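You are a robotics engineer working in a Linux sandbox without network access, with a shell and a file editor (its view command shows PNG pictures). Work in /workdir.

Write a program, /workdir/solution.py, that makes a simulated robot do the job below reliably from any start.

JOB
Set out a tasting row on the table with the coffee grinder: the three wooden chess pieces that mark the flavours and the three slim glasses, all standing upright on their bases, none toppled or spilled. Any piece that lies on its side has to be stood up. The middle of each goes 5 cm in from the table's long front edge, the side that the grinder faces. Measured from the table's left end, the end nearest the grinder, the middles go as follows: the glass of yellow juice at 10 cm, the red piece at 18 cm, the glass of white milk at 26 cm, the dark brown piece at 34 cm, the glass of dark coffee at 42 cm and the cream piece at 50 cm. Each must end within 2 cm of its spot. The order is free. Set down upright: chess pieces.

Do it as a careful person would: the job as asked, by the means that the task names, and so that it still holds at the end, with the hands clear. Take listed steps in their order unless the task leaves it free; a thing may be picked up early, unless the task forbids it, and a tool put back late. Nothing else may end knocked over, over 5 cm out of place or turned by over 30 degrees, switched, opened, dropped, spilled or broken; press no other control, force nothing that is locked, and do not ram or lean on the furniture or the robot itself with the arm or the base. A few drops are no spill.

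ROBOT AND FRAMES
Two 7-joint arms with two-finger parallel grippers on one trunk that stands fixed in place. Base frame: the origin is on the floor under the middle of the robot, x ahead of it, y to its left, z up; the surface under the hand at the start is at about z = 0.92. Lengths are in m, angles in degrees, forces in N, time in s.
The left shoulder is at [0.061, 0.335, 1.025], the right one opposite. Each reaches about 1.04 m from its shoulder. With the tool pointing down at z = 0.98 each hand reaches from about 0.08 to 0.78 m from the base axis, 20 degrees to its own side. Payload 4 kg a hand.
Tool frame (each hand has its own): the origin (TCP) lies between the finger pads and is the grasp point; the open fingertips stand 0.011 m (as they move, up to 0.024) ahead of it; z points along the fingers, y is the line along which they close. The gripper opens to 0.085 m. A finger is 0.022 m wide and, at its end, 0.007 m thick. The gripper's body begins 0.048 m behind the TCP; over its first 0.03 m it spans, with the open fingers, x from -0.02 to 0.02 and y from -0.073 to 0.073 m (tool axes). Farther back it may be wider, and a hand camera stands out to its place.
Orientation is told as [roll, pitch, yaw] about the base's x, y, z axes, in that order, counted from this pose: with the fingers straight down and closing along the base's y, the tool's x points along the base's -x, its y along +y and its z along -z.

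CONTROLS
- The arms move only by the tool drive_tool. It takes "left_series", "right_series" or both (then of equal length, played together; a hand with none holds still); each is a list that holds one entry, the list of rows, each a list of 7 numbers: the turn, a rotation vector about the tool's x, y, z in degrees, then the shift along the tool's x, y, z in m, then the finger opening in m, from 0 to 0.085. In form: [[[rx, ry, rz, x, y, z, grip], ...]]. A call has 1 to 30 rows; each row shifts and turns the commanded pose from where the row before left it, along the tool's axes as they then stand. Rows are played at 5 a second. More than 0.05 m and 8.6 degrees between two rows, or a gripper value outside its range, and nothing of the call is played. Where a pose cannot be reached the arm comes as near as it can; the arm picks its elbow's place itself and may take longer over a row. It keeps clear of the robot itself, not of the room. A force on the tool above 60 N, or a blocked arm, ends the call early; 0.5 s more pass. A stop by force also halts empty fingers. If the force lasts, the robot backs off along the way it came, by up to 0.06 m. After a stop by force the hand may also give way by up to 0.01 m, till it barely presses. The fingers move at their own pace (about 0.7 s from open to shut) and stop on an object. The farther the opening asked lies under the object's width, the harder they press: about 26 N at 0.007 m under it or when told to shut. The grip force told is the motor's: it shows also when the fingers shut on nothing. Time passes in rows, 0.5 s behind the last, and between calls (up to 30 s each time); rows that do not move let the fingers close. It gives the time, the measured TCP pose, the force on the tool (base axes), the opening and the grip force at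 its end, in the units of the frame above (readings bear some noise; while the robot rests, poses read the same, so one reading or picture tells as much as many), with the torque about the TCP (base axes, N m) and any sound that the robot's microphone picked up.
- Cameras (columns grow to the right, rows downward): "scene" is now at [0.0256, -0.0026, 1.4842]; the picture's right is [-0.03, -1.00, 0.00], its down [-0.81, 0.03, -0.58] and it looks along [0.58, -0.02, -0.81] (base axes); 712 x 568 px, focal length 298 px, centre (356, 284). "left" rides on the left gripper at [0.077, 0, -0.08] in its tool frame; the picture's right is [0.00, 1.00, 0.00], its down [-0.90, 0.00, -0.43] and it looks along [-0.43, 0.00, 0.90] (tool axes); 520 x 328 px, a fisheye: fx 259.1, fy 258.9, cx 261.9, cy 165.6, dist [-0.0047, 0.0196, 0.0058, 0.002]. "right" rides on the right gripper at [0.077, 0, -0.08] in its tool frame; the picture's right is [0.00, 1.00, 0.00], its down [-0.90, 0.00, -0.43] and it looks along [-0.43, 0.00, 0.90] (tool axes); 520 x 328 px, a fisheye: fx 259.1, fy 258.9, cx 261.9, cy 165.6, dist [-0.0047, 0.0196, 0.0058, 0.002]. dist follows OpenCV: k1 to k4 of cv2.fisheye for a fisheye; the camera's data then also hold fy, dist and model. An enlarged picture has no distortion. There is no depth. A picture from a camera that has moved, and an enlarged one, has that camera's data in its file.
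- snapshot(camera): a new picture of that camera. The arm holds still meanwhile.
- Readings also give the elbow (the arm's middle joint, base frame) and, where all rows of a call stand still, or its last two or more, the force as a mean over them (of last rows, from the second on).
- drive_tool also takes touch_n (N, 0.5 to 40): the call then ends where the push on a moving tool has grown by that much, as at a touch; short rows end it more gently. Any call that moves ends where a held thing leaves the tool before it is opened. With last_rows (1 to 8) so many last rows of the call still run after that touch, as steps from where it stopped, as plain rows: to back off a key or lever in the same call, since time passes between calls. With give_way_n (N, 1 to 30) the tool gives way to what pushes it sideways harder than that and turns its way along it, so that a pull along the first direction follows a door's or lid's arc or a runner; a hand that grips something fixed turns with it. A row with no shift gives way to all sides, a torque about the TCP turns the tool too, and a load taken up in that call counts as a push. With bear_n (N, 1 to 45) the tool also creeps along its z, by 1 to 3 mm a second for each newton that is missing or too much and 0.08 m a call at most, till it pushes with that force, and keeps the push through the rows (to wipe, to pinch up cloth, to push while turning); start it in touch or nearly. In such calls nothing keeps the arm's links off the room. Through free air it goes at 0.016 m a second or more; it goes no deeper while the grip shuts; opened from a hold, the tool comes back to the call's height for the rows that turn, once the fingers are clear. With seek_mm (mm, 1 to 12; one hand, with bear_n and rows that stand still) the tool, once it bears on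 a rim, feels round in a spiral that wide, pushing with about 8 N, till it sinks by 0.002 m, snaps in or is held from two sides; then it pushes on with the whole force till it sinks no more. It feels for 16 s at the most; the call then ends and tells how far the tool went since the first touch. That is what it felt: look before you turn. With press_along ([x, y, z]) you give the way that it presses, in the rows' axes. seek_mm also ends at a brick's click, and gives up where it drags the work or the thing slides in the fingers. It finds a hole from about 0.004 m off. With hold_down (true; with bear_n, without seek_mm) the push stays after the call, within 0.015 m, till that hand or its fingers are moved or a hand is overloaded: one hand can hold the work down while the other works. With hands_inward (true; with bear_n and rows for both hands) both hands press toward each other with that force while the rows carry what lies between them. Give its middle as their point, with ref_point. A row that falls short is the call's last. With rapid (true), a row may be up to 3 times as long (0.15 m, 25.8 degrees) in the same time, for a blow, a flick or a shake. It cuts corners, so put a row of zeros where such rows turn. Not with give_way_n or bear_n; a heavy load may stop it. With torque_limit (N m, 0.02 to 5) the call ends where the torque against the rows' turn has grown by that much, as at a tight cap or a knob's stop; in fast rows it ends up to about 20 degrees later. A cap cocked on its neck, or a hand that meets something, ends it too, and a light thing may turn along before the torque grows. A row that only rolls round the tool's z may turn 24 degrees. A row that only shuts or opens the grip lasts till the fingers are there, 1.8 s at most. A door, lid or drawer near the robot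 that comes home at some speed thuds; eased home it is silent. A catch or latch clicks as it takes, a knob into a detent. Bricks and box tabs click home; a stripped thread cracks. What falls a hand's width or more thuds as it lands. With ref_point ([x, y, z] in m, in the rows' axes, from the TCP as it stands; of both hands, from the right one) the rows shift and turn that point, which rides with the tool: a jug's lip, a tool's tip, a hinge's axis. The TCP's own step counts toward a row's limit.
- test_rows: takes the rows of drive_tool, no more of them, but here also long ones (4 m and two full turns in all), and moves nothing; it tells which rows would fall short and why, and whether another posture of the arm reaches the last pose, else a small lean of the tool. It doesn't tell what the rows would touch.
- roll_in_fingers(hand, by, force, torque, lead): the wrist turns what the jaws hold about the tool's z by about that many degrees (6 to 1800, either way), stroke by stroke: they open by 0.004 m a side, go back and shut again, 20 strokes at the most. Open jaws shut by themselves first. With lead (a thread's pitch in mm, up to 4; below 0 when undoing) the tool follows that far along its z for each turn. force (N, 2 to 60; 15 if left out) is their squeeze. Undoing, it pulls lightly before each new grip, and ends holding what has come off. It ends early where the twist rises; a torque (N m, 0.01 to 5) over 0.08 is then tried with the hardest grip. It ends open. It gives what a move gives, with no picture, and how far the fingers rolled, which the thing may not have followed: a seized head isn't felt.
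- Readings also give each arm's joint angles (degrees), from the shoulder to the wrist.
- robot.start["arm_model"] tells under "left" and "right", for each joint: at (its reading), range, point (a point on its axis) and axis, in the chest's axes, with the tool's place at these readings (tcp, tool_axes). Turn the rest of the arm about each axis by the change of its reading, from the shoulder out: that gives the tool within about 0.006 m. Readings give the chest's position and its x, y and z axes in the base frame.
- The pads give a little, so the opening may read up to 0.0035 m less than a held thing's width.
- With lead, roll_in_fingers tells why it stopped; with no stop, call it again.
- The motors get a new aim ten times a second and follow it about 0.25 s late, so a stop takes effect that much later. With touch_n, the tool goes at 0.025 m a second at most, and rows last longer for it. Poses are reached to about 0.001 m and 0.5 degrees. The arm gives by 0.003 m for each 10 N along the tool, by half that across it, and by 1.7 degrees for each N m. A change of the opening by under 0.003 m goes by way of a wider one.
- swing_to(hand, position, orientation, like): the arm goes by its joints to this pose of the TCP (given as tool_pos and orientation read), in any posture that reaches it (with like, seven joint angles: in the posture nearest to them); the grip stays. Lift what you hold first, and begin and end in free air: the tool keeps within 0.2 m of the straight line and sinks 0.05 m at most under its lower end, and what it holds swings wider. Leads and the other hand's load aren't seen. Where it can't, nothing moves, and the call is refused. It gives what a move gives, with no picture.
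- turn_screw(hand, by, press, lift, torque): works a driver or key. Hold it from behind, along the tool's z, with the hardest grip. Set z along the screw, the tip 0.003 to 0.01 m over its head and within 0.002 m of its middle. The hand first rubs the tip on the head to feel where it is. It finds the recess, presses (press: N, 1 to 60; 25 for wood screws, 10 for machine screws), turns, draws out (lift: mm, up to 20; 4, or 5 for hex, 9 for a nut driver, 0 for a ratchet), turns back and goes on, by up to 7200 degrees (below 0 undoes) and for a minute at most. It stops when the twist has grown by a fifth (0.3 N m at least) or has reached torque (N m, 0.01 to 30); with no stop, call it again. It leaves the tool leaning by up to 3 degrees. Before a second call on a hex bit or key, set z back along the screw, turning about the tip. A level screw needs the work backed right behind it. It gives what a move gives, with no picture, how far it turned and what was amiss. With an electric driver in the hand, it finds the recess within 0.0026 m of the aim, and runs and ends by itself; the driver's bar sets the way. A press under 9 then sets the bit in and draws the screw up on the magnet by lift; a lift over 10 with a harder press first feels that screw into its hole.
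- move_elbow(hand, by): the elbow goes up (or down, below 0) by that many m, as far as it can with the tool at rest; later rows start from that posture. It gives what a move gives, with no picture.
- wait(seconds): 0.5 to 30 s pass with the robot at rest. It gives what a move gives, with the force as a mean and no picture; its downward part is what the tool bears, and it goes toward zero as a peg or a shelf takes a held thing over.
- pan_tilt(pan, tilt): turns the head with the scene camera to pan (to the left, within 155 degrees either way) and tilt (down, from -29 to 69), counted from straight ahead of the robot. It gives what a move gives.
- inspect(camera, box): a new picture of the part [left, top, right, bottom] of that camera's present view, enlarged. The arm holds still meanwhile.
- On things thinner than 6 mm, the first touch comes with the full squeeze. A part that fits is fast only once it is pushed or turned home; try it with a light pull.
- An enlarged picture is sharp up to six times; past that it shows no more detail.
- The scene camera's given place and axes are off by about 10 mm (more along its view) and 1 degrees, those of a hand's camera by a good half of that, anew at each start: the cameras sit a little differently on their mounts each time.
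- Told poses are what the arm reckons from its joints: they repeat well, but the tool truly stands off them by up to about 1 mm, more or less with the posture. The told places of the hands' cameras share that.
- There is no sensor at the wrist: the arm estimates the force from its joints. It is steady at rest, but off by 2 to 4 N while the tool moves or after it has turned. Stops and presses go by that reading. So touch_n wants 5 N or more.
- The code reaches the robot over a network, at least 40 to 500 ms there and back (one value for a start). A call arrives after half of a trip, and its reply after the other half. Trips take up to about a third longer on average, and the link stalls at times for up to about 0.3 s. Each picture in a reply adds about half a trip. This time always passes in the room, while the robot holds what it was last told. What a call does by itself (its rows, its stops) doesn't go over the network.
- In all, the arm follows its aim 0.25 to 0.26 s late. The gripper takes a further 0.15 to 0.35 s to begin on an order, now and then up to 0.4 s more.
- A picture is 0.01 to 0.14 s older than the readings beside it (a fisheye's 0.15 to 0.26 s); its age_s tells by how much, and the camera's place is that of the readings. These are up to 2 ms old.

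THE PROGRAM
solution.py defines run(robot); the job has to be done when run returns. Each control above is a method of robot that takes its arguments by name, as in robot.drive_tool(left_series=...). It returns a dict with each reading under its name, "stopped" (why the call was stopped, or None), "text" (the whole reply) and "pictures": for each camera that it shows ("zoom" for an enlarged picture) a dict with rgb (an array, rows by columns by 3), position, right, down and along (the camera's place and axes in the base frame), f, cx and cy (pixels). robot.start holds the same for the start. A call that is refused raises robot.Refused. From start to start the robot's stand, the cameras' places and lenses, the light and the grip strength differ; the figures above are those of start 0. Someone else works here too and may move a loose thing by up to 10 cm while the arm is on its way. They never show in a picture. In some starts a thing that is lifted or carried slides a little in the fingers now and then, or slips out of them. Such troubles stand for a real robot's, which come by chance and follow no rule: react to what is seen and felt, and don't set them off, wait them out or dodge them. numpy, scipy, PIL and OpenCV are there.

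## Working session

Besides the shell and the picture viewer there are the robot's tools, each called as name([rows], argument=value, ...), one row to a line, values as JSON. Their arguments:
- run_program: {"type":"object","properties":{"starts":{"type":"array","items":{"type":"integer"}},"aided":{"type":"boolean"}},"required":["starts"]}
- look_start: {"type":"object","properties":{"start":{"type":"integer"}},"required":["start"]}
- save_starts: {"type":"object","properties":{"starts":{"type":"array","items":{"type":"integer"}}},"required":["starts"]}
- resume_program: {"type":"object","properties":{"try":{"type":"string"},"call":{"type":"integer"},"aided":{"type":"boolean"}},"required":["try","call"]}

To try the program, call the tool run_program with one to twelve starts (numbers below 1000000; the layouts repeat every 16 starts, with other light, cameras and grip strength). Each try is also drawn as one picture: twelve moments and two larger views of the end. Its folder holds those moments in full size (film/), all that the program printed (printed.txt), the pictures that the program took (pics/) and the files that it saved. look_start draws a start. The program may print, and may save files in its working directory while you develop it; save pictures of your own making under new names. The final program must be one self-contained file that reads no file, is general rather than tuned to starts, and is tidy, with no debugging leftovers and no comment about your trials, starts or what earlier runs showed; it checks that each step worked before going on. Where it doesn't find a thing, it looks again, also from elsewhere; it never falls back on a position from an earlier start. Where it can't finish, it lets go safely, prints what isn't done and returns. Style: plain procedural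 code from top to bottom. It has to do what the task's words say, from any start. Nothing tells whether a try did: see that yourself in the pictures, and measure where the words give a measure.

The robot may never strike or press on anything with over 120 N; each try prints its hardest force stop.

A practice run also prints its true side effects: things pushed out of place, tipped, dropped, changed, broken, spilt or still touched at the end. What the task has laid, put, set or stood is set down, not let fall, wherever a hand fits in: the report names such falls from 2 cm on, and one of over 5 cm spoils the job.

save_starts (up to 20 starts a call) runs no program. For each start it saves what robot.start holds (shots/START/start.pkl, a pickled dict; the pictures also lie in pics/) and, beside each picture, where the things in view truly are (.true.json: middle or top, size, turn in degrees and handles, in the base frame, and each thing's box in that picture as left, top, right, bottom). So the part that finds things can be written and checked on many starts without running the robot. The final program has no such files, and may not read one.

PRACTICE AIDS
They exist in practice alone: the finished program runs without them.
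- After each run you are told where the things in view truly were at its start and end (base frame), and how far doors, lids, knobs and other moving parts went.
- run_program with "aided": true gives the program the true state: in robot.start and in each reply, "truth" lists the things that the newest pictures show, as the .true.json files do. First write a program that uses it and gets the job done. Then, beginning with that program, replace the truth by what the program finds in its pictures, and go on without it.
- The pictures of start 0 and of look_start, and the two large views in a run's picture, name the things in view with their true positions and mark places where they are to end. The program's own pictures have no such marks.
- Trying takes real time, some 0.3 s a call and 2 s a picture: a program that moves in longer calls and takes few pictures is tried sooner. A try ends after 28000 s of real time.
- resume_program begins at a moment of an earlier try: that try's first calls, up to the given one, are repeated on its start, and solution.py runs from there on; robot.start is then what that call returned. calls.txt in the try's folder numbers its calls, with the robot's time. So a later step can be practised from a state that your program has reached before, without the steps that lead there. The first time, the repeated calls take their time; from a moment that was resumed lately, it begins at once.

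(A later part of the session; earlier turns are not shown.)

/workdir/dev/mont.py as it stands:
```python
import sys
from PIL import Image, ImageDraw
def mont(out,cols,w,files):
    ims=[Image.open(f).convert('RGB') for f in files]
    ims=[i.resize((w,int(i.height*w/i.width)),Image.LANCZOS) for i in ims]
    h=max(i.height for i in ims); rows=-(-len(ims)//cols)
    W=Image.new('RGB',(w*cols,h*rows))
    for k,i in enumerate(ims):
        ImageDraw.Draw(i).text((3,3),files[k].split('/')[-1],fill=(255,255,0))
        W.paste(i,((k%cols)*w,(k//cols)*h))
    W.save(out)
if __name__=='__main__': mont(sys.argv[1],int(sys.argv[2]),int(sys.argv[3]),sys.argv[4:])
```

```bash
cd /workdir; for s in 1 5; do echo == $s; grep -E '\*|grip |carry|lift|set ' runs/004_start$s/printed.txt | sed 's/stopped in row \([0-9]*\) (.* hand): the force on the tool changed.*/TOUCH row \1/; s/None \[\]//; s/, /,/g; s/ F \[[^]]*\]//; s/ q \[[^]]*\]//; s/^ *//' | cut -c1-110 | tr '\n' '|' | sed 's/|\([0-9]\)/\n\1/g' ; done; echo; for s in 2 3 4 6; do echo == $s;  grep -A1 -E ' (over|near|down|home|back) ' runs/004_start$s/printed.txt | grep '\*'; grep -A2 -E ' carry ' runs/004_start$s/printed.txt | grep '\*' | tr -s ' ' | tr '\n' ' '; done
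```

```text
== 1
30.5 grip left [0.6167,0.2453,0.9485] [0.0,-20.2,-20.1] g 0.012 21.5 |* red [0.627,0.241,0.929] -113.0 95
31.9 lift left [0.6168,0.2453,0.969] [0.1,-20.2,-20.1] g 0.012 20.4 |* red [0.627,0.241,0.949] -113.0 95
37.2 carry left [0.4247,0.245,0.9711] [-0.7,74.7,-135.6] g 0.012 21.2 |* red [0.438,0.26,0.961] 158.0 1|* red [0.439,0.26,0.961] 158.0 1
40.1 set left [0.4245,0.2449,0.9574] [-0.6,74.6,-135.3] g 0.012 20.4 TOUCH row 10|* red [0.438,0.26,0.947] 158.0 1
41.5 grip left [0.4245,0.2449,0.9574] [-0.6,74.6,-135.3] g 0.04 0.1 |* red [0.438,0.26,0.947] 158.0 0
64.6 grip right [0.5586,-0.4217,0.9457] [0.3,-0.2,-87.8] g 0.012 20.9 |* dark [0.558,-0.416,0.932] 6.0 101
66.4 lift right [0.5584,-0.4219,0.9913] [0.3,-0.2,-87.8] g 0.012 20.2 |* dark [0.558,-0.416,0.978] 6.0 101
68.2 carry right [0.4702,-0.3591,0.9909] [0.0,0.2,-89.8] g 0.012 20.9 |* dark [0.47,-0.353,0.977] 4.0 101
74.9 carry right [0.4721,-0.0045,0.9882] [-0.2,-0.2,-15.4] g 0.012 21.3 |* dark [0.466,-0.003,0.975] 79.0 101
75.9 carry right [0.4719,0.019,0.9882] [-0.2,0.2,-10.5] g 0.012 20.5 |* dark [0.466,0.02,0.974] 84.0 101
80.1 set right [0.4725,0.0191,0.9446] [-0.1,0.1,-10.5] g 0.012 20.8 TOUCH row 17|* dark [0.466,0.02,0.931] 84.0 101
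81.5 grip right [0.4725,0.0191,0.9445] [-0.1,0.1,-10.5] g 0.0448 0.1 |* dark [0.466,0.019,0.928] 81.0 95
101.3 grip right [0.4793,0.0175,0.948] [0.1,-20.0,171.0] g 0.012 20.5 |* dark [0.466,0.019,0.929] 82.0 94
102.7 lift right [0.4793,0.0171,0.9685] [0.1,-20.0,171.0] g 0.012 20.8 |* dark [0.466,0.019,0.95] 82.0 94
107.8 carry right [0.4197,0.0941,0.9707] [0.3,75.0,-159.8] g 0.012 20.9 |* dark [0.438,0.101,0.959] 87.0 1|* dark [0.438,0.1,0.959] 87.0 1
111.0 set right [0.4207,0.0945,0.9568] [0.4,75.0,-159.7] g 0.012 20.3 TOUCH row 11|* dark [0.439,0.101,0.945] 87.0 0
112.4 grip right [0.4207,0.0945,0.9567] [0.5,75.0,-159.6] g 0.04 0.0 
131.4 grip right [0.5565,-0.1028,0.9481] [0.0,-20.0,-89.9] g 0.0124 20.5 |* cream [0.556,-0.116,0.929] 179.0 94
132.8 lift right [0.556,-0.1024,0.9685] [0.0,-19.9,-89.9] g 0.0124 20.8 |* cream [0.556,-0.116,0.949] 179.0 94
139.1 carry right [0.4193,-0.06,0.9718] [-0.4,75.2,174.4] g 0.0 13.3 stopped in row 20 (right hand): the held |* cream [0.483,-0.064,0.929] -73.0 95|== 5
29.7 grip left [0.6666,0.2451,0.9483] [0.1,-20.0,-20.4] g 0.0118 31.7 |* red [0.676,0.24,0.929] -115.0 97
31.2 lift left [0.6664,0.2448,0.9695] [0.1,-20.0,-20.4] g 0.0118 31.8 |* red [0.676,0.239,0.951] -115.0 97
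36.5 carry left [0.4744,0.2455,0.9707] [0.6,75.2,-134.4] g 0.0118 31.2 |* red [0.487,0.258,0.96] 158.0 0|* red [0.487,0.258,0.959] 158.0 1|* red [0.487,0.258,0.959] 159.0 1
39.3 set left [0.4746,0.2458,0.9579] [0.6,75.1,-134.3] g 0.0118 31.4 TOUCH row 9|* red [0.488,0.259,0.947] 159.0 0
40.6 grip left [0.4746,0.2458,0.9578] [0.6,75.1,-134.3] g 0.0396 0.0 |* red [0.487,0.259,0.947] 159.0 0
63.8 grip right [0.6079,-0.4215,0.9469] [0.0,-0.3,-88.2] g 0.0126 31.6 |* dark [0.608,-0.416,0.932] 5.0 102
65.7 lift right [0.6081,-0.4213,0.9916] [0.0,-0.2,-88.1] g 0.0126 31.9 |* dark [0.608,-0.416,0.976] 5.0 102
67.6 carry right [0.5197,-0.3591,0.9902] [0.0,-0.2,-89.8] g 0.0126 32.0 |* dark [0.52,-0.353,0.975] 4.0 102
74.2 carry right [0.5218,-0.0048,0.9898] [0.0,0.1,-15.3] g 0.0126 32.0 |* dark [0.517,-0.003,0.975] 78.0 102
75.3 carry right [0.5223,0.0191,0.9902] [0.2,0.1,-10.4] g 0.0126 31.5 |* dark [0.517,0.02,0.975] 83.0 102
79.7 set right [0.5222,0.0189,0.9461] [0.3,0.0,-10.4] g 0.0118 31.8 TOUCH row 17|* dark [0.517,0.02,0.931] 83.0 101
81.2 grip right [0.5222,0.0189,0.9461] [0.2,0.0,-10.4] g 0.0448 0.0 |* dark [0.518,0.019,0.928] 82.0 95
100.6 grip right [0.5315,0.0162,0.9488] [0.0,-20.0,172.0] g 0.0126 31.7 |* dark [0.517,0.019,0.929] 82.0 95
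102.1 lift right [0.5313,0.017,0.9686] [0.0,-20.0,172.1] g 0.0126 31.5 |* dark [0.517,0.019,0.948] 82.0 95
106.0 carry right [0.4881,0.0774,0.9808] [0.3,49.1,-167.9] g 0.0 25.5 stopped in row 16 (right hand): the held|* dark [0.535,0.096,0.929] -91.0 95|
== 2
 * red [0.489, 0.26, 0.962] 156.0 1  * red [0.489, 0.26, 0.962] 157.0 1  * dark [0.521, -0.353, 0.975] 3.0 101  * dark [0.514, -0.022, 0.974] 74.0 101  * dark [0.513, 0.021, 0.974] 83.0 101  * dark [0.49, 0.099, 0.96] 90.0 1  * dark [0.49, 0.099, 0.96] 89.0 1  * cream [0.49, -0.061, 0.959] 108.0 1  * cream [0.49, -0.06, 0.959] 108.0 1  * juice [0.489, 0.34, 0.982] -89.0 0  * milk [0.49, 0.18, 0.982] -91.0 0  * coffee [0.491, 0.021, 0.98] -90.0 0 == 3
 * red [0.439, 0.31, 0.961] 157.0 1  * red [0.439, 0.31, 0.962] 157.0 1  * dark [0.471, -0.302, 0.976] 3.0 101  * dark [0.465, 0.047, 0.975] 78.0 101  * dark [0.465, 0.071, 0.975] 83.0 101  * dark [0.464, 0.071, 0.975] 83.0 101  * dark [0.439, 0.151, 0.96] 88.0 2  * dark [0.439, 0.15, 0.96] 88.0 2  * cream [0.438, -0.01, 0.96] 110.0 1  * cream [0.439, -0.01, 0.96] 110.0 1  * juice [0.44, 0.39, 0.982] -90.0 0  * milk [0.441, 0.23, 0.982] -90.0 1  * coffee [0.44, 0.07, 0.981] -89.0 0 == 4
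 * red [0.44, 0.258, 0.96] 156.0 2  * dark [0.47, -0.353, 0.975] 3.0 102  * dark [0.466, -0.002, 0.975] 78.0 102  * dark [0.465, 0.021, 0.974] 83.0 102  * dark [0.439, 0.1, 0.96] 92.0 0  * cream [0.439, -0.061, 0.961] 107.0 1  * cream [0.439, -0.061, 0.96] 108.0 1  * juice [0.439, 0.339, 0.979] -90.0 0  * milk [0.44, 0.181, 0.979] -91.0 0  * coffee [0.439, 0.021, 0.981] -90.0 0 == 6
 * red [0.439, 0.308, 0.961] 160.0 1  * red [0.439, 0.309, 0.961] 160.0 1  * dark [0.471, -0.305, 0.976] 3.0 102  * dark [0.466, 0.048, 0.976] 78.0 102  * dark [0.466, 0.071, 0.977] 83.0 102  * dark [0.467, 0.071, 0.977] 83.0 102  * dark [0.44, 0.15, 0.962] 91.0 1  * dark [0.441, 0.149, 0.962] 91.0 1  * cream [0.441, -0.012, 0.959] 102.0 1  * cream [0.441, -0.011, 0.959] 102.0 1  * juice [0.44, 0.391, 0.981] -90.0 0  * milk [0.44, 0.231, 0.981] -90.0 0  * coffee [0.44, 0.071, 0.979] -90.0 0 
```

```bash
cd /workdir; cat > solution.py <<'EOF'
import numpy as np, pickle
from scipy.spatial.transform import Rotation as Rot
R0=np.diag([-1.,1,-1]); UP=np.array([0,0,1.]); TZ=0.92
def ori2R(o): return Rot.from_euler('xyz',o,degrees=True).as_matrix()@R0
def R2ori(R): return Rot.from_matrix(R@R0.T).as_euler('xyz',degrees=True).tolist()
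def att(hd,pt): return Rot.from_euler('ZY',[hd,-pt],degrees=True).as_matrix()@np.diag([1.,-1,-1])
def run(robot):
    S=dict(robot.start); log=[]; f=open('log.txt','w')
    tab=[t for t in S['truth'] if t['name']=='machine table'][0]['top']; C=np.array([tab[0]-0.14,tab[1]+0.44,TZ])
    def up(r,tag,h):
        S.update(r); print(f"{r['t']:6.1f} {tag} {h}",S[h+'_tool_pos'],S[h+'_orientation'],np.round(S[h+'_joint angles']).astype(int),r['stopped'],file=f)
    def pose(h): return np.array(S[h+'_tool_pos']),ori2R(S[h+'_orientation'])
    def go(h,p2,R2,g=0.085):
        p,R=pose(h); rows=[]
        rv=Rot.from_matrix(R.T@R2).as_rotvec(); n=int(max(1,np.ceil(np.linalg.norm(p2-p)/0.035),np.ceil(np.degrees(np.linalg.norm(rv))/8)))
        for i in range(n):
            rows.append([float(v) for v in [*np.degrees(rv/n),*(R.T@(p2-p)/n),g]]); R=R@Rot.from_rotvec(rv/n).as_matrix()
        up(robot.drive_tool(**{h+'_series':[rows+[[0,0,0,0,0,0,g]]]}),'go',h)
    def swing(h,p,R,like): up(robot.swing_to(hand=h,position=list(map(float,p)),orientation=R2ori(R),like=like),'swing',h)
    def keep(tag,r,h='left'): log.append(dict(tag=tag,pic=list(r['pictures'].values())[0],pose=pose(h),truth=r['truth'],C=C))
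    for h,s in(('left',1),('right',-1)): swing(h,[0.24,0.48*s,1.16],att(0,0),[-40,-12,0,90,0,100,40])
    up(robot.pan_tilt(pan=0,tilt=45),'pan','left')
    keep('scene',robot.snapshot(camera='scene'))
    for b in([130,170,370,360],[340,170,580,360]): keep('zoom',robot.inspect(camera='scene',box=b))
    for h,s,us in(('left',1,np.linspace(0.04,0.46,7)),('right',-1,np.linspace(0.82,0.46,7))):
        for i,u in enumerate(us):
            go(h,C+[0.01+0.03*(-1)**i,-u,0.26],att(0,52)); keep(h,robot.snapshot(camera=h),h)
        go(h,np.array([0.33,0.33*s,1.18]),att(0,30))
        swing(h,[0.24,0.48*s,1.16],att(0,0),[-40,-12,0,90,0,100,40])
    pickle.dump(log,open('log.pkl','wb'))
EOF
```

```text
(no output)
```

run_program(starts=[7,8,9,10,11,16], aided=true)

```text
start 7: the program ran to its end; ended at 53 s after 38 calls; force stops 0; side effects: none; picture: runs/005_start7/film.png
truly, at the start (base frame, m): chess queen middle [0.627, 0.242, 0.928], turned -110.0 degrees; machine table top [0.53, 0.0, 0.92], turned -90.0 degrees; chess bishop middle [0.558, -0.416, 0.931], turned 2.0 degrees; chess bishop middle [0.556, -0.116, 0.928], turned -180.0 degrees; aroma glass middle [0.58, 0.35, 0.969], turned -90.0 degrees; aroma glass middle [0.64, 0.09, 0.969], turned -90.0 degrees; aroma glass middle [0.65, 0.0, 0.969], turned -90.0 degrees; black-handled portafilter middle [0.5, -0.21, 0.941], turned -90.0 degrees; tamping mat middle [0.51, -0.27, 0.923], turned -90.0 degrees; wood-handled portafilter middle [0.5, -0.325, 0.941], turned -90.0 degrees; grinder power switch middle [0.775, 0.03, 1.208], turned to 50.0 degrees (shut 0.0, open 50.0); grind key middle [0.797, 0.03, 1.155], slid to -0.0 (shut 0.0, open 0.002)
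truly, at the end (base frame, m): chess queen middle [0.627, 0.242, 0.928], turned -110.0 degrees; machine table top [0.53, 0.0, 0.92], turned -90.0 degrees; chess bishop middle [0.558, -0.416, 0.931], turned 2.0 degrees; chess bishop middle [0.556, -0.116, 0.928], turned -180.0 degrees; aroma glass middle [0.58, 0.35, 0.969], turned -90.0 degrees; aroma glass middle [0.64, 0.09, 0.969], turned -90.0 degrees; aroma glass middle [0.65, 0.0, 0.969], turned -90.0 degrees; wood-handled portafilter middle [0.5, -0.325, 0.941], turned -90.0 degrees; tamping mat middle [0.51, -0.27, 0.923], turned -90.0 degrees; black-handled portafilter middle [0.5, -0.21, 0.941], turned -90.0 degrees
truly, parts that move: grinder power switch turns from 0 (shut) to 50 (open) degrees: 50 at the start, 50 to 50 on the way, 50 at the end; grind key slides from 0 (shut) to 2 (open) mm: -0 at the start, -0 to -0 on the way, -0 at the end; espresso machine power switch turns from 0 (shut) to 50 (open) degrees: 50 at the start, 50 to 50 on the way, 50 at the end

start 8: the program ran to its end; ended at 62 s after 38 calls; force stops 0; side effects: none; picture: runs/005_start8/film.png
truly, at the start (base frame, m): chess queen middle [0.677, 0.242, 0.928], turned -110.0 degrees; machine table top [0.58, 0.0, 0.92], turned -90.0 degrees; chess bishop middle [0.608, -0.416, 0.931], turned 2.0 degrees; chess bishop middle [0.606, -0.116, 0.928], turned -180.0 degrees; aroma glass middle [0.63, 0.35, 0.969], turned -90.0 degrees; aroma glass middle [0.69, 0.09, 0.969], turned -90.0 degrees; aroma glass middle [0.7, 0.0, 0.969], turned -90.0 degrees; black-handled portafilter middle [0.55, -0.21, 0.941], turned -90.0 degrees; tamping mat middle [0.56, -0.27, 0.923], turned -90.0 degrees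; wood-handled portafilter middle [0.55, -0.325, 0.941], turned -90.0 degrees
truly, at the end (base frame, m): chess queen middle [0.677, 0.242, 0.928], turned -110.0 degrees; machine table top [0.58, 0.0, 0.92], turned -90.0 degrees; chess bishop middle [0.608, -0.416, 0.931], turned 2.0 degrees; chess bishop middle [0.606, -0.116, 0.928], turned -180.0 degrees; aroma glass middle [0.63, 0.35, 0.969], turned -90.0 degrees; aroma glass middle [0.69, 0.09, 0.969], turned -90.0 degrees; aroma glass middle [0.7, 0.0, 0.969], turned -90.0 degrees; espresso machine power switch middle [0.547, -0.56, 1.281], turned to 50.0 degrees (shut 0.0, open 50.0); wood-handled portafilter middle [0.55, -0.325, 0.941], turned -90.0 degrees
truly, parts that move: espresso machine power switch turns from 0 (shut) to 50 (open) degrees: 50 at the start, 50 to 50 on the way, 50 at the end; grinder power switch turns from 0 (shut) to 50 (open) degrees: 50 at the start, 50 to 50 on the way, 50 at the end; grind key slides from 0 (shut) to 2 (open) mm: -0 at the start, -0 to -0 on the way, -0 at the end

start 9: the program ran to its end; ended at 64 s after 38 calls; force stops 0; side effects: none; picture: runs/005_start9/film.png
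truly, at the start (base frame, m): chess queen middle [0.627, 0.242, 0.928], turned -110.0 degrees; machine table top [0.53, 0.0, 0.92], turned -90.0 degrees; chess bishop middle [0.558, -0.416, 0.931], turned 2.0 degrees; chess bishop middle [0.556, -0.116, 0.928], turned -180.0 degrees; aroma glass middle [0.58, 0.35, 0.969], turned -90.0 degrees; aroma glass middle [0.64, 0.09, 0.969], turned -90.0 degrees; aroma glass middle [0.65, 0.0, 0.969], turned -90.0 degrees; black-handled portafilter middle [0.5, -0.21, 0.941], turned -90.0 degrees; tamping mat middle [0.51, -0.27, 0.923], turned -90.0 degrees; wood-handled portafilter middle [0.5, -0.325, 0.941], turned -90.0 degrees; knock box middle [0.75, 0.23, 0.967], turned -90.0 degrees; grinder power switch middle [0.775, 0.03, 1.208], turned to 50.0 degrees (shut 0.0, open 50.0); grind key middle [0.797, 0.03, 1.155], slid to -0.0 (shut 0.0, open 0.002)
truly, at the end (base frame, m): chess queen middle [0.627, 0.242, 0.928], turned -110.0 degrees; machine table top [0.53, 0.0, 0.92], turned -90.0 degrees; chess bishop middle [0.558, -0.416, 0.931], turned 2.0 degrees; chess bishop middle [0.556, -0.116, 0.928], turned -180.0 degrees; aroma glass middle [0.58, 0.35, 0.969], turned -90.0 degrees; aroma glass middle [0.64, 0.09, 0.969], turned -90.0 degrees; aroma glass middle [0.65, 0.0, 0.969], turned -90.0 degrees; wood-handled portafilter middle [0.5, -0.325, 0.941], turned -90.0 degrees; tamping mat middle [0.51, -0.27, 0.923], turned -90.0 degrees; black-handled portafilter middle [0.5, -0.21, 0.941], turned -90.0 degrees
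truly, parts that move: grinder power switch turns from 0 (shut) to 50 (open) degrees: 50 at the start, 50 to 50 on the way, 50 at the end; grind key slides from 0 (shut) to 2 (open) mm: -0 at the start, -0 to -0 on the way, -0 at the end; espresso machine power switch turns from 0 (shut) to 50 (open) degrees: 50 at the start, 50 to 50 on the way, 50 at the end

start 10: the program ran to its end; ended at 57 s after 38 calls; force stops 0; side effects: none; picture: runs/005_start10/film.png
truly, at the start (base frame, m): chess queen middle [0.677, 0.242, 0.928], turned -110.0 degrees; machine table top [0.58, 0.0, 0.92], turned -90.0 degrees; chess bishop middle [0.608, -0.416, 0.931], turned 2.0 degrees; chess bishop middle [0.606, -0.116, 0.928], turned -180.0 degrees; aroma glass middle [0.63, 0.35, 0.969], turned -90.0 degrees; aroma glass middle [0.69, 0.09, 0.969], turned -90.0 degrees; aroma glass middle [0.7, 0.0, 0.969], turned -90.0 degrees; black-handled portafilter middle [0.55, -0.21, 0.941], turned -90.0 degrees; tamping mat middle [0.56, -0.27, 0.923], turned -90.0 degrees; wood-handled portafilter middle [0.55, -0.325, 0.941], turned -90.0 degrees
truly, at the end (base frame, m): chess queen middle [0.677, 0.242, 0.928], turned -110.0 degrees; machine table top [0.58, 0.0, 0.92], turned -90.0 degrees; chess bishop middle [0.608, -0.416, 0.931], turned 2.0 degrees; chess bishop middle [0.606, -0.116, 0.928], turned -180.0 degrees; aroma glass middle [0.63, 0.35, 0.969], turned -90.0 degrees; aroma glass middle [0.69, 0.09, 0.969], turned -90.0 degrees; aroma glass middle [0.7, 0.0, 0.969], turned -90.0 degrees; espresso machine power switch middle [0.547, -0.56, 1.281], turned to 50.0 degrees (shut 0.0, open 50.0); wood-handled portafilter middle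 [0.55, -0.325, 0.941], turned -90.0 degrees
truly, parts that move: espresso machine power switch turns from 0 (shut) to 50 (open) degrees: 50 at the start, 50 to 50 on the way, 50 at the end; grinder power switch turns from 0 (shut) to 50 (open) degrees: 50 at the start, 50 to 50 on the way, 50 at the end; grind key slides from 0 (shut) to 2 (open) mm: -0 at the start, -0 to -0 on the way, -0 at the end

start 11: the program ran to its end; ended at 56 s after 38 calls; force stops 0; side effects: none; picture: runs/005_start11/film.png
truly, at the start (base frame, m): chess queen middle [0.627, 0.242, 0.928], turned -110.0 degrees; machine table top [0.53, 0.0, 0.92], turned -90.0 degrees; chess bishop middle [0.558, -0.416, 0.931], turned 2.0 degrees; chess bishop middle [0.556, -0.116, 0.928], turned -180.0 degrees; aroma glass middle [0.58, 0.35, 0.969], turned -90.0 degrees; aroma glass middle [0.64, 0.09, 0.969], turned -90.0 degrees; aroma glass middle [0.65, 0.0, 0.969], turned -90.0 degrees; black-handled portafilter middle [0.5, -0.21, 0.941], turned -90.0 degrees; tamping mat middle [0.51, -0.27, 0.923], turned -90.0 degrees; wood-handled portafilter middle [0.5, -0.325, 0.941], turned -90.0 degrees; knock box middle [0.75, 0.23, 0.967], turned -90.0 degrees; grinder power switch middle [0.775, 0.03, 1.208], turned to 50.0 degrees (shut 0.0, open 50.0); grind key middle [0.797, 0.03, 1.155], slid to -0.0 (shut 0.0, open 0.002)
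truly, at the end (base frame, m): chess queen middle [0.627, 0.242, 0.928], turned -110.0 degrees; machine table top [0.53, 0.0, 0.92], turned -90.0 degrees; chess bishop middle [0.558, -0.416, 0.931], turned 2.0 degrees; chess bishop middle [0.556, -0.116, 0.928], turned -180.0 degrees; aroma glass middle [0.58, 0.35, 0.969], turned -90.0 degrees; aroma glass middle [0.64, 0.09, 0.969], turned -90.0 degrees; aroma glass middle [0.65, 0.0, 0.969], turned -90.0 degrees; wood-handled portafilter middle [0.5, -0.325, 0.941], turned -90.0 degrees; tamping mat middle [0.51, -0.27, 0.923], turned -90.0 degrees; black-handled portafilter middle [0.5, -0.21, 0.941], turned -90.0 degrees
truly, parts that move: grinder power switch turns from 0 (shut) to 50 (open) degrees: 50 at the start, 50 to 50 on the way, 50 at the end; grind key slides from 0 (shut) to 2 (open) mm: -0 at the start, -0 to -0 on the way, -0 at the end; espresso machine power switch turns from 0 (shut) to 50 (open) degrees: 50 at the start, 50 to 50 on the way, 50 at the end

start 16: the program ran to its end; ended at 54 s after 38 calls; force stops 0; side effects: none; picture: runs/005_start16/film.png
truly, at the start (base frame, m): chess queen middle [0.627, 0.292, 0.928], turned -110.0 degrees; machine table top [0.53, 0.05, 0.92], turned -90.0 degrees; chess bishop middle [0.558, -0.366, 0.931], turned 2.0 degrees; chess bishop middle [0.556, -0.066, 0.928], turned -180.0 degrees; aroma glass middle [0.58, 0.4, 0.969], turned -90.0 degrees; aroma glass middle [0.64, 0.14, 0.969], turned -90.0 degrees; aroma glass middle [0.65, 0.05, 0.969], turned -90.0 degrees; black-handled portafilter middle [0.5, -0.16, 0.941], turned -90.0 degrees; tamping mat middle [0.51, -0.22, 0.923], turned -90.0 degrees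; wood-handled portafilter middle [0.5, -0.275, 0.941], turned -90.0 degrees
truly, at the end (base frame, m): chess queen middle [0.627, 0.292, 0.928], turned -110.0 degrees; machine table top [0.53, 0.05, 0.92], turned -90.0 degrees; chess bishop middle [0.558, -0.366, 0.931], turned 2.0 degrees; chess bishop middle [0.556, -0.066, 0.928], turned -180.0 degrees; aroma glass middle [0.58, 0.4, 0.969], turned -90.0 degrees; aroma glass middle [0.64, 0.14, 0.969], turned -90.0 degrees; aroma glass middle [0.65, 0.05, 0.969], turned -90.0 degrees; espresso machine power switch middle [0.497, -0.51, 1.281], turned to 50.0 degrees (shut 0.0, open 50.0); first brew key middle [0.518, -0.67, 1.27], slid to -0.0 (shut 0.0, open 0.002); wood-handled portafilter middle [0.5, -0.275, 0.941], turned -90.0 degrees; tamping mat middle [0.51, -0.22, 0.923], turned -90.0 degrees
truly, parts that move: espresso machine power switch turns from 0 (shut) to 50 (open) degrees: 50 at the start, 50 to 50 on the way, 50 at the end; first brew key slides from 0 (shut) to 2 (open) mm: -0 at the start, -0 to -0 on the way, -0 at the end; grinder power switch turns from 0 (shut) to 50 (open) degrees: 50 at the start, 50 to 50 on the way, 50 at the end; grind key slides from 0 (shut) to 2 (open) mm: -0 at the start, -0 to -0 on the way, -0 at the end
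```

```bash
cd /workdir; cut -c1-120 runs/005_start7/log.txt | awk 'NR%2==1'; python3 - <<'EOF'
import pickle,numpy as np,cv2
from PIL import Image
rows=[]
for s in (7,9,16):
    L=pickle.load(open(f'runs/005_start{s}/log.pkl','rb'))
    l=[e['pic']['rgb'] for e in L if e['tag']=='left']; r=[e['pic']['rgb'] for e in L if e['tag']=='right']
    rows.append(np.hstack([l[1],r[1],np.median(r,0).astype(np.uint8)]))
Image.fromarray(np.vstack(rows)).save('dev/a.png')
rows=[]
for s in (7,8,9,10,11,16):
    L=pickle.load(open(f'runs/005_start{s}/log.pkl','rb'))
    rows.append(cv2.resize(np.hstack([e['pic']['rgb'] for e in L if e['tag']=='zoom']),None,fx=.55,fy=.55,interpolation=cv2.INTER_AREA))
Image.fromarray(np.hstack([np.vstack(rows[:3]),np.vstack(rows[3:])])).save('dev/b.png')
EOF
```

```text
   9.2 swing left [0.2396, 0.4805, 1.1598] [0.0, 0.0, 180.0] [-43 -11  -2  95   0  96  41] None
  16.1 pan left [0.2398, 0.4804, 1.1598] [0.0, 0.0, -180.0] [-43 -11  -2  95   0  96  41] None
  20.3 go left [0.3692, 0.3302, 1.1794] [-0.4, 52.3, 179.9] [-37 -38  -9 125 -37  49  42] None
  23.4 go left [0.3692, 0.1902, 1.1795] [-0.4, 51.8, 179.4] [-44 -48 -32 119 -40  54  20] None
  26.9 go left [0.3692, 0.0495, 1.18] [-0.1, 52.1, -180.0] [-44 -48 -56 105 -28  52 -14] None
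  32.6 go left [0.3291, 0.3305, 1.1813] [-0.1, 30.1, 179.8] [ -9 -28  -3 108  -4  70   6] None
  37.3 go right [0.4299, -0.3804, 1.1802] [0.2, 51.7, -179.8] [-34 -25  -6 121 -38  41  47] None
  40.4 go right [0.4302, -0.2601, 1.1799] [0.1, 52.2, -179.9] [-44 -34 -31 120 -39  41  28] None
  43.5 go right [0.4308, -0.1405, 1.1802] [-0.1, 51.8, 179.6] [-54 -44 -48 112 -41  48  12] None
  47.5 go right [0.4303, -0.0197, 1.1791] [0.2, 51.8, 180.0] [-53 -40 -72  98 -18  46 -24] None
  53.0 swing right [0.2398, -0.4805, 1.1595] [0.0, -0.1, 179.8] [-45 -11  -3  95  -1  96  41] None
```

View /workdir/dev/a.png

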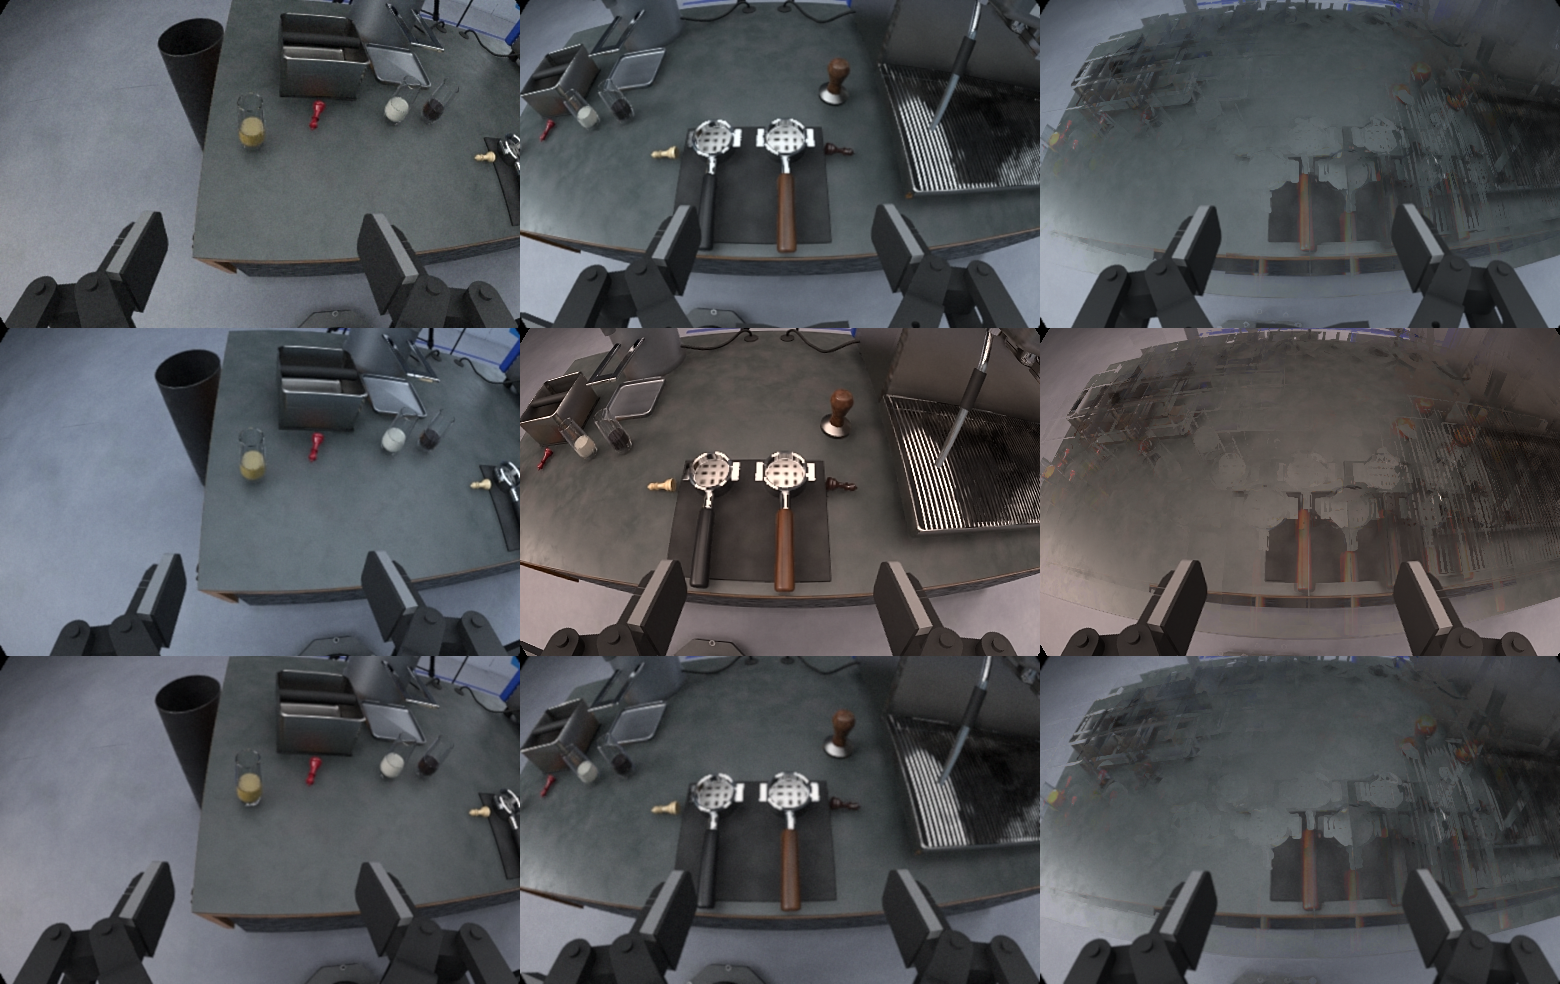

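View /workdir/dev/b.png

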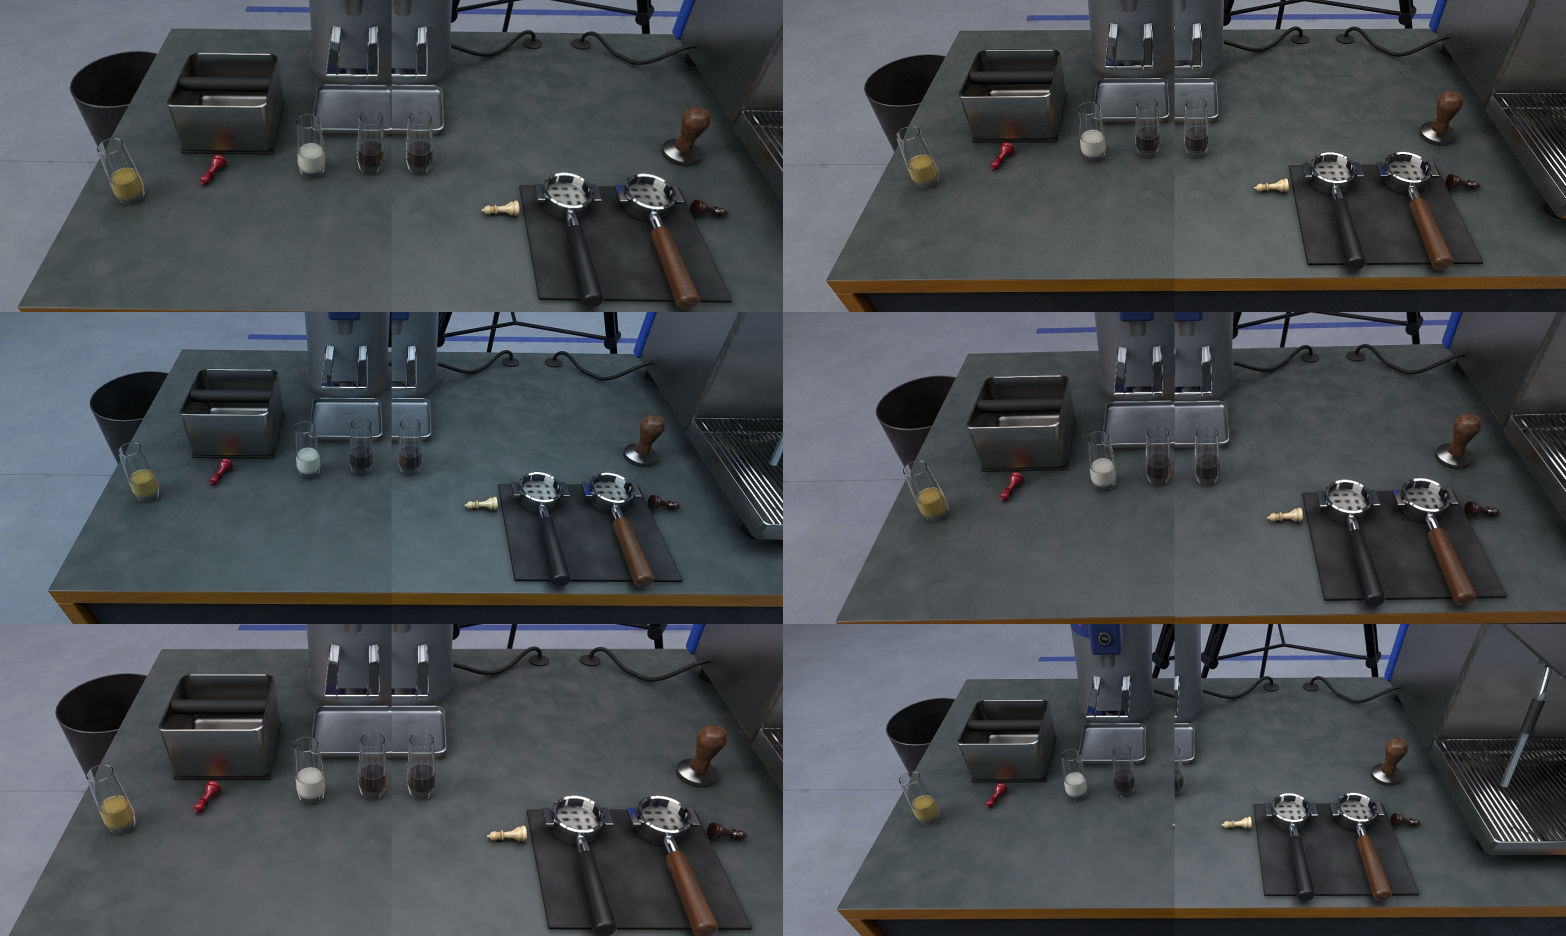

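```bash
cd /workdir; cat > dev/per.py <<'EOF'
import cv2, numpy as np, pickle
from scipy import ndimage
from scipy.optimize import minimize
from scipy.spatial.transform import Rotation as Rot
np.set_printoptions(precision=3,suppress=True,linewidth=200)
TZ=0.92; UP=np.array([0,0,1.])
def make_view(pic):
    rgb=pic['rgb']; f,cx,cy=pic['f'],pic['cx'],pic['cy']
    if 'dist' in pic:
        K=np.array([[f,0,cx],[0,pic['fy'],cy],[0,0,1]]); cx,cy=340.,210.
        rgb=cv2.fisheye.undistortImage(rgb,K,np.array(pic['dist'],float),Knew=np.array([[f,0,cx],[0,f,cy],[0,0,1]]),new_size=(680,420))
    return dict(rgb=rgb.astype(np.float32),K=np.array([[f,0,cx],[0,f,cy],[0,0,1]]),at=np.array(pic['position'],float),axes=np.column_stack([pic['right'],pic['down'],pic['along']]))
def project(v,P):
    d=(P-v['at'])@v['axes']@v['K'].T
    return d[...,:2]/np.maximum(d[...,2:],1e-3)
def sample(im,uv): return ndimage.map_coordinates(im,[uv[...,1],uv[...,0]],order=1,mode='nearest')
def pad_edges(w,tip=0.011,L=0.0375,hw=0.011,th=0.007,e=0.0005):
    t=np.linspace(0.1,0.9,10)[:,None]; dark=[];light=[]
    r=tip-L
    for a,b,dn,ln in [((hw,w,r),(hw,w,tip),(-2*e,0,0),(0,e,0)),((-hw,w,tip),(hw,w,tip),(0,0,-e),(0,0,e)),((-hw,w,r),(-hw,w,tip),(0,e,0),(0,-e,0)),((hw,w,r),(hw,w+th,r),(0,0,-e),(0,0,e)),((hw,w+th,r),(hw,w+th,tip-0.012),(0,e,0),(0,-e,0))]:
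        P=np.array(a)+t*(np.array(b)-a)
        for s in(1,-1): dark.append((P+dn)*[1,s,1]); light.append((P+ln)*[1,s,1])
    return np.vstack(dark),np.vstack(light)
def mount(views,pose,**kw):
    g=cv2.GaussianBlur(np.log(np.median([v['rgb'].mean(2) for v in views],0)+10),(0,0),0.8)
    p,R=pose; v=views[-1]; D,Lg=pad_edges(0.0853/2,**kw)
    def sc(s):
        s=np.atleast_2d(s)[:,None]
        return np.tanh(3*(sample(g,project(v,p+(Lg-s)@R.T))-sample(g,project(v,p+(D-s)@R.T)))).mean(1)
    a=np.arange(-0.016,0.0161,0.001); G=np.stack(np.meshgrid(a,a,a),-1).reshape(-1,3)
    s=G[np.argmax(sc(G))]; G=s+G/10; S=sc(G)
    return G[np.argmax(S)],S.max()
def truths(th):
    b=[t for t in th if t['name']=='chess bishop']; g=[t for t in th if t['name']=='aroma glass']; q=[t for t in th if t['name']=='chess queen']
    out={}
    for n,t in zip(['red','dark','cream','juice','milk','coffee'],q+b+g):
        e=np.radians(90-t['tilt']);hd=np.radians(t['yaw']-90); a=np.array([np.cos(e)*np.cos(hd),np.cos(e)*np.sin(hd),np.sin(e)])
        out[n]=(np.array(t['centre'])-a*t['size'][2]/2,a)
    return out
if __name__=='__main__':
    tiles=[];DB={}
    for s in (7,8,9,10,11,16):
        L=pickle.load(open(f'runs/005_start{s}/log.pkl','rb')); T=truths(L[0]['truth']); DB[s]=dict(T=T,C=L[0]['C'],scene=make_view(L[0]['pic']),zoom=[make_view(e['pic']) for e in L if e['tag']=='zoom'])
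        for h in('left','right'):
            E=[e for e in L if e['tag']==h]; V=[make_view(e['pic']) for e in E]
            m,q=mount(V,E[-1]['pose']); print(s,h,m*1000,q)
            for v,e in zip(V,E): v['at']+=e['pose'][1]@m; v['pose']=e['pose']
            DB[s][h]=V
            p,R=E[-1]['pose']; im=cv2.resize(np.median([v['rgb'] for v in V],0)[230:370,170:510],None,fx=2.2,fy=2.2).astype(np.uint8)
            D,Lg=pad_edges(0.0853/2)
            for u in project(V[-1],p+(D+Lg)/2@R.T): cv2.circle(im,tuple(((u-[170,230]+.5)*2.2).astype(int)),1,(255,0,0),-1)
            tiles.append(im)
    pickle.dump(DB,open('dev/db.pkl','wb'))
    cv2.imwrite('dev/a.png',np.vstack([np.hstack(tiles[i:i+2]) for i in (0,4)])[...,::-1])
EOF
time python3 dev/per.py
```

```text
7 left [-7.6  0.   6.4] 0.7067999
7 right [-1.1 -2.4 -5.6] 0.68939596
8 left [ 5.5  0.3 -1.1] 0.71897036
8 right [-4.1  5.1  8. ] 0.7323654
9 left [ 2.8 -7.2  3.4] 0.7522577
9 right [ 1.7  1.6 11.1] 0.77396685
10 left [ 0.4 -0.1  2.5] 0.7876138
10 right [-0.7 -4.8 -2.1] 0.7530642
11 left [ 2.6 -5.5  3.4] 0.72839874
11 right [ 2.3 -0.4 -7.7] 0.69232196
16 left [-5.5 -2.7  1.8] 0.76031405
16 right [-4.6 -3.8  5.7] 0.75028837
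real	0m33.121s
user	0m26.499s
sys	0m6.748s
```

View /workdir/dev/a.png

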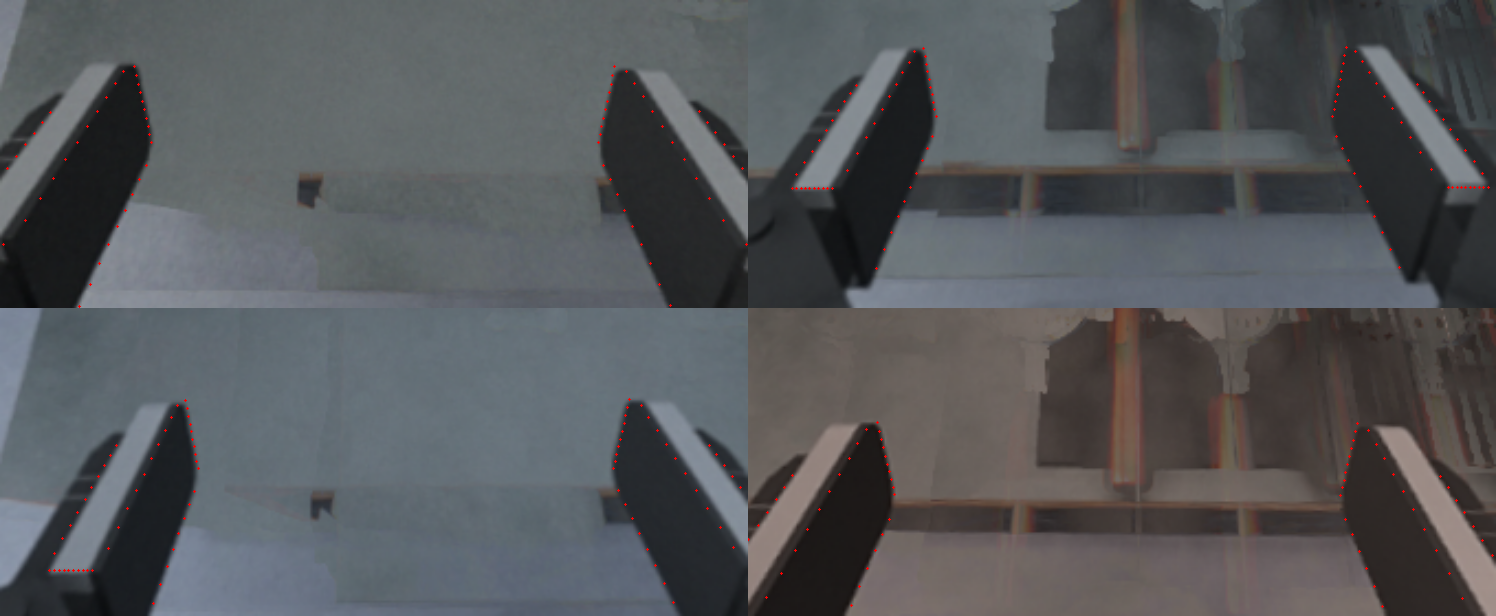

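```bash
cd /workdir; python3 dev/mont.py dev/a.png 6 255 $(ls runs/004_start2/pics/*zoom.png | tail -6) $(ls runs/004_start3/pics/*zoom.png | tail -6) $(ls runs/004_start6/pics/*zoom.png | tail -6); cat > dev/t1.py <<'EOF'
from per import *
DB=pickle.load(open('dev/db.pkl','rb'))
rows=[]
for s in (7,8,9,11):
    d=DB[s];t=[]
    for n in ['dark','coffee','milk']:
        f,a=d['T'][n];c=f+a*(0.025 if n=='dark' else 0.045)
        for v in (d['zoom'][1 if n=='dark' else 0],d['right'][0 if n=='dark' else 6]):
            u=project(v,c);k=v['K'][0,0]/((c-v['at'])@v['axes'][:,2])*0.13/250
            t.append(cv2.warpAffine(v['rgb'],np.array([[k,0,u[0]-125*k],[0,k,u[1]-110*k]]),(250,220),flags=cv2.WARP_INVERSE_MAP|cv2.INTER_CUBIC))
    rows.append(np.hstack(t))
cv2.imwrite('dev/b.png',np.clip(np.vstack(rows)*1.6,0,255)[...,::-1].astype(np.uint8))
EOF
python3 dev/t1.py
```

```text
(no output)
```

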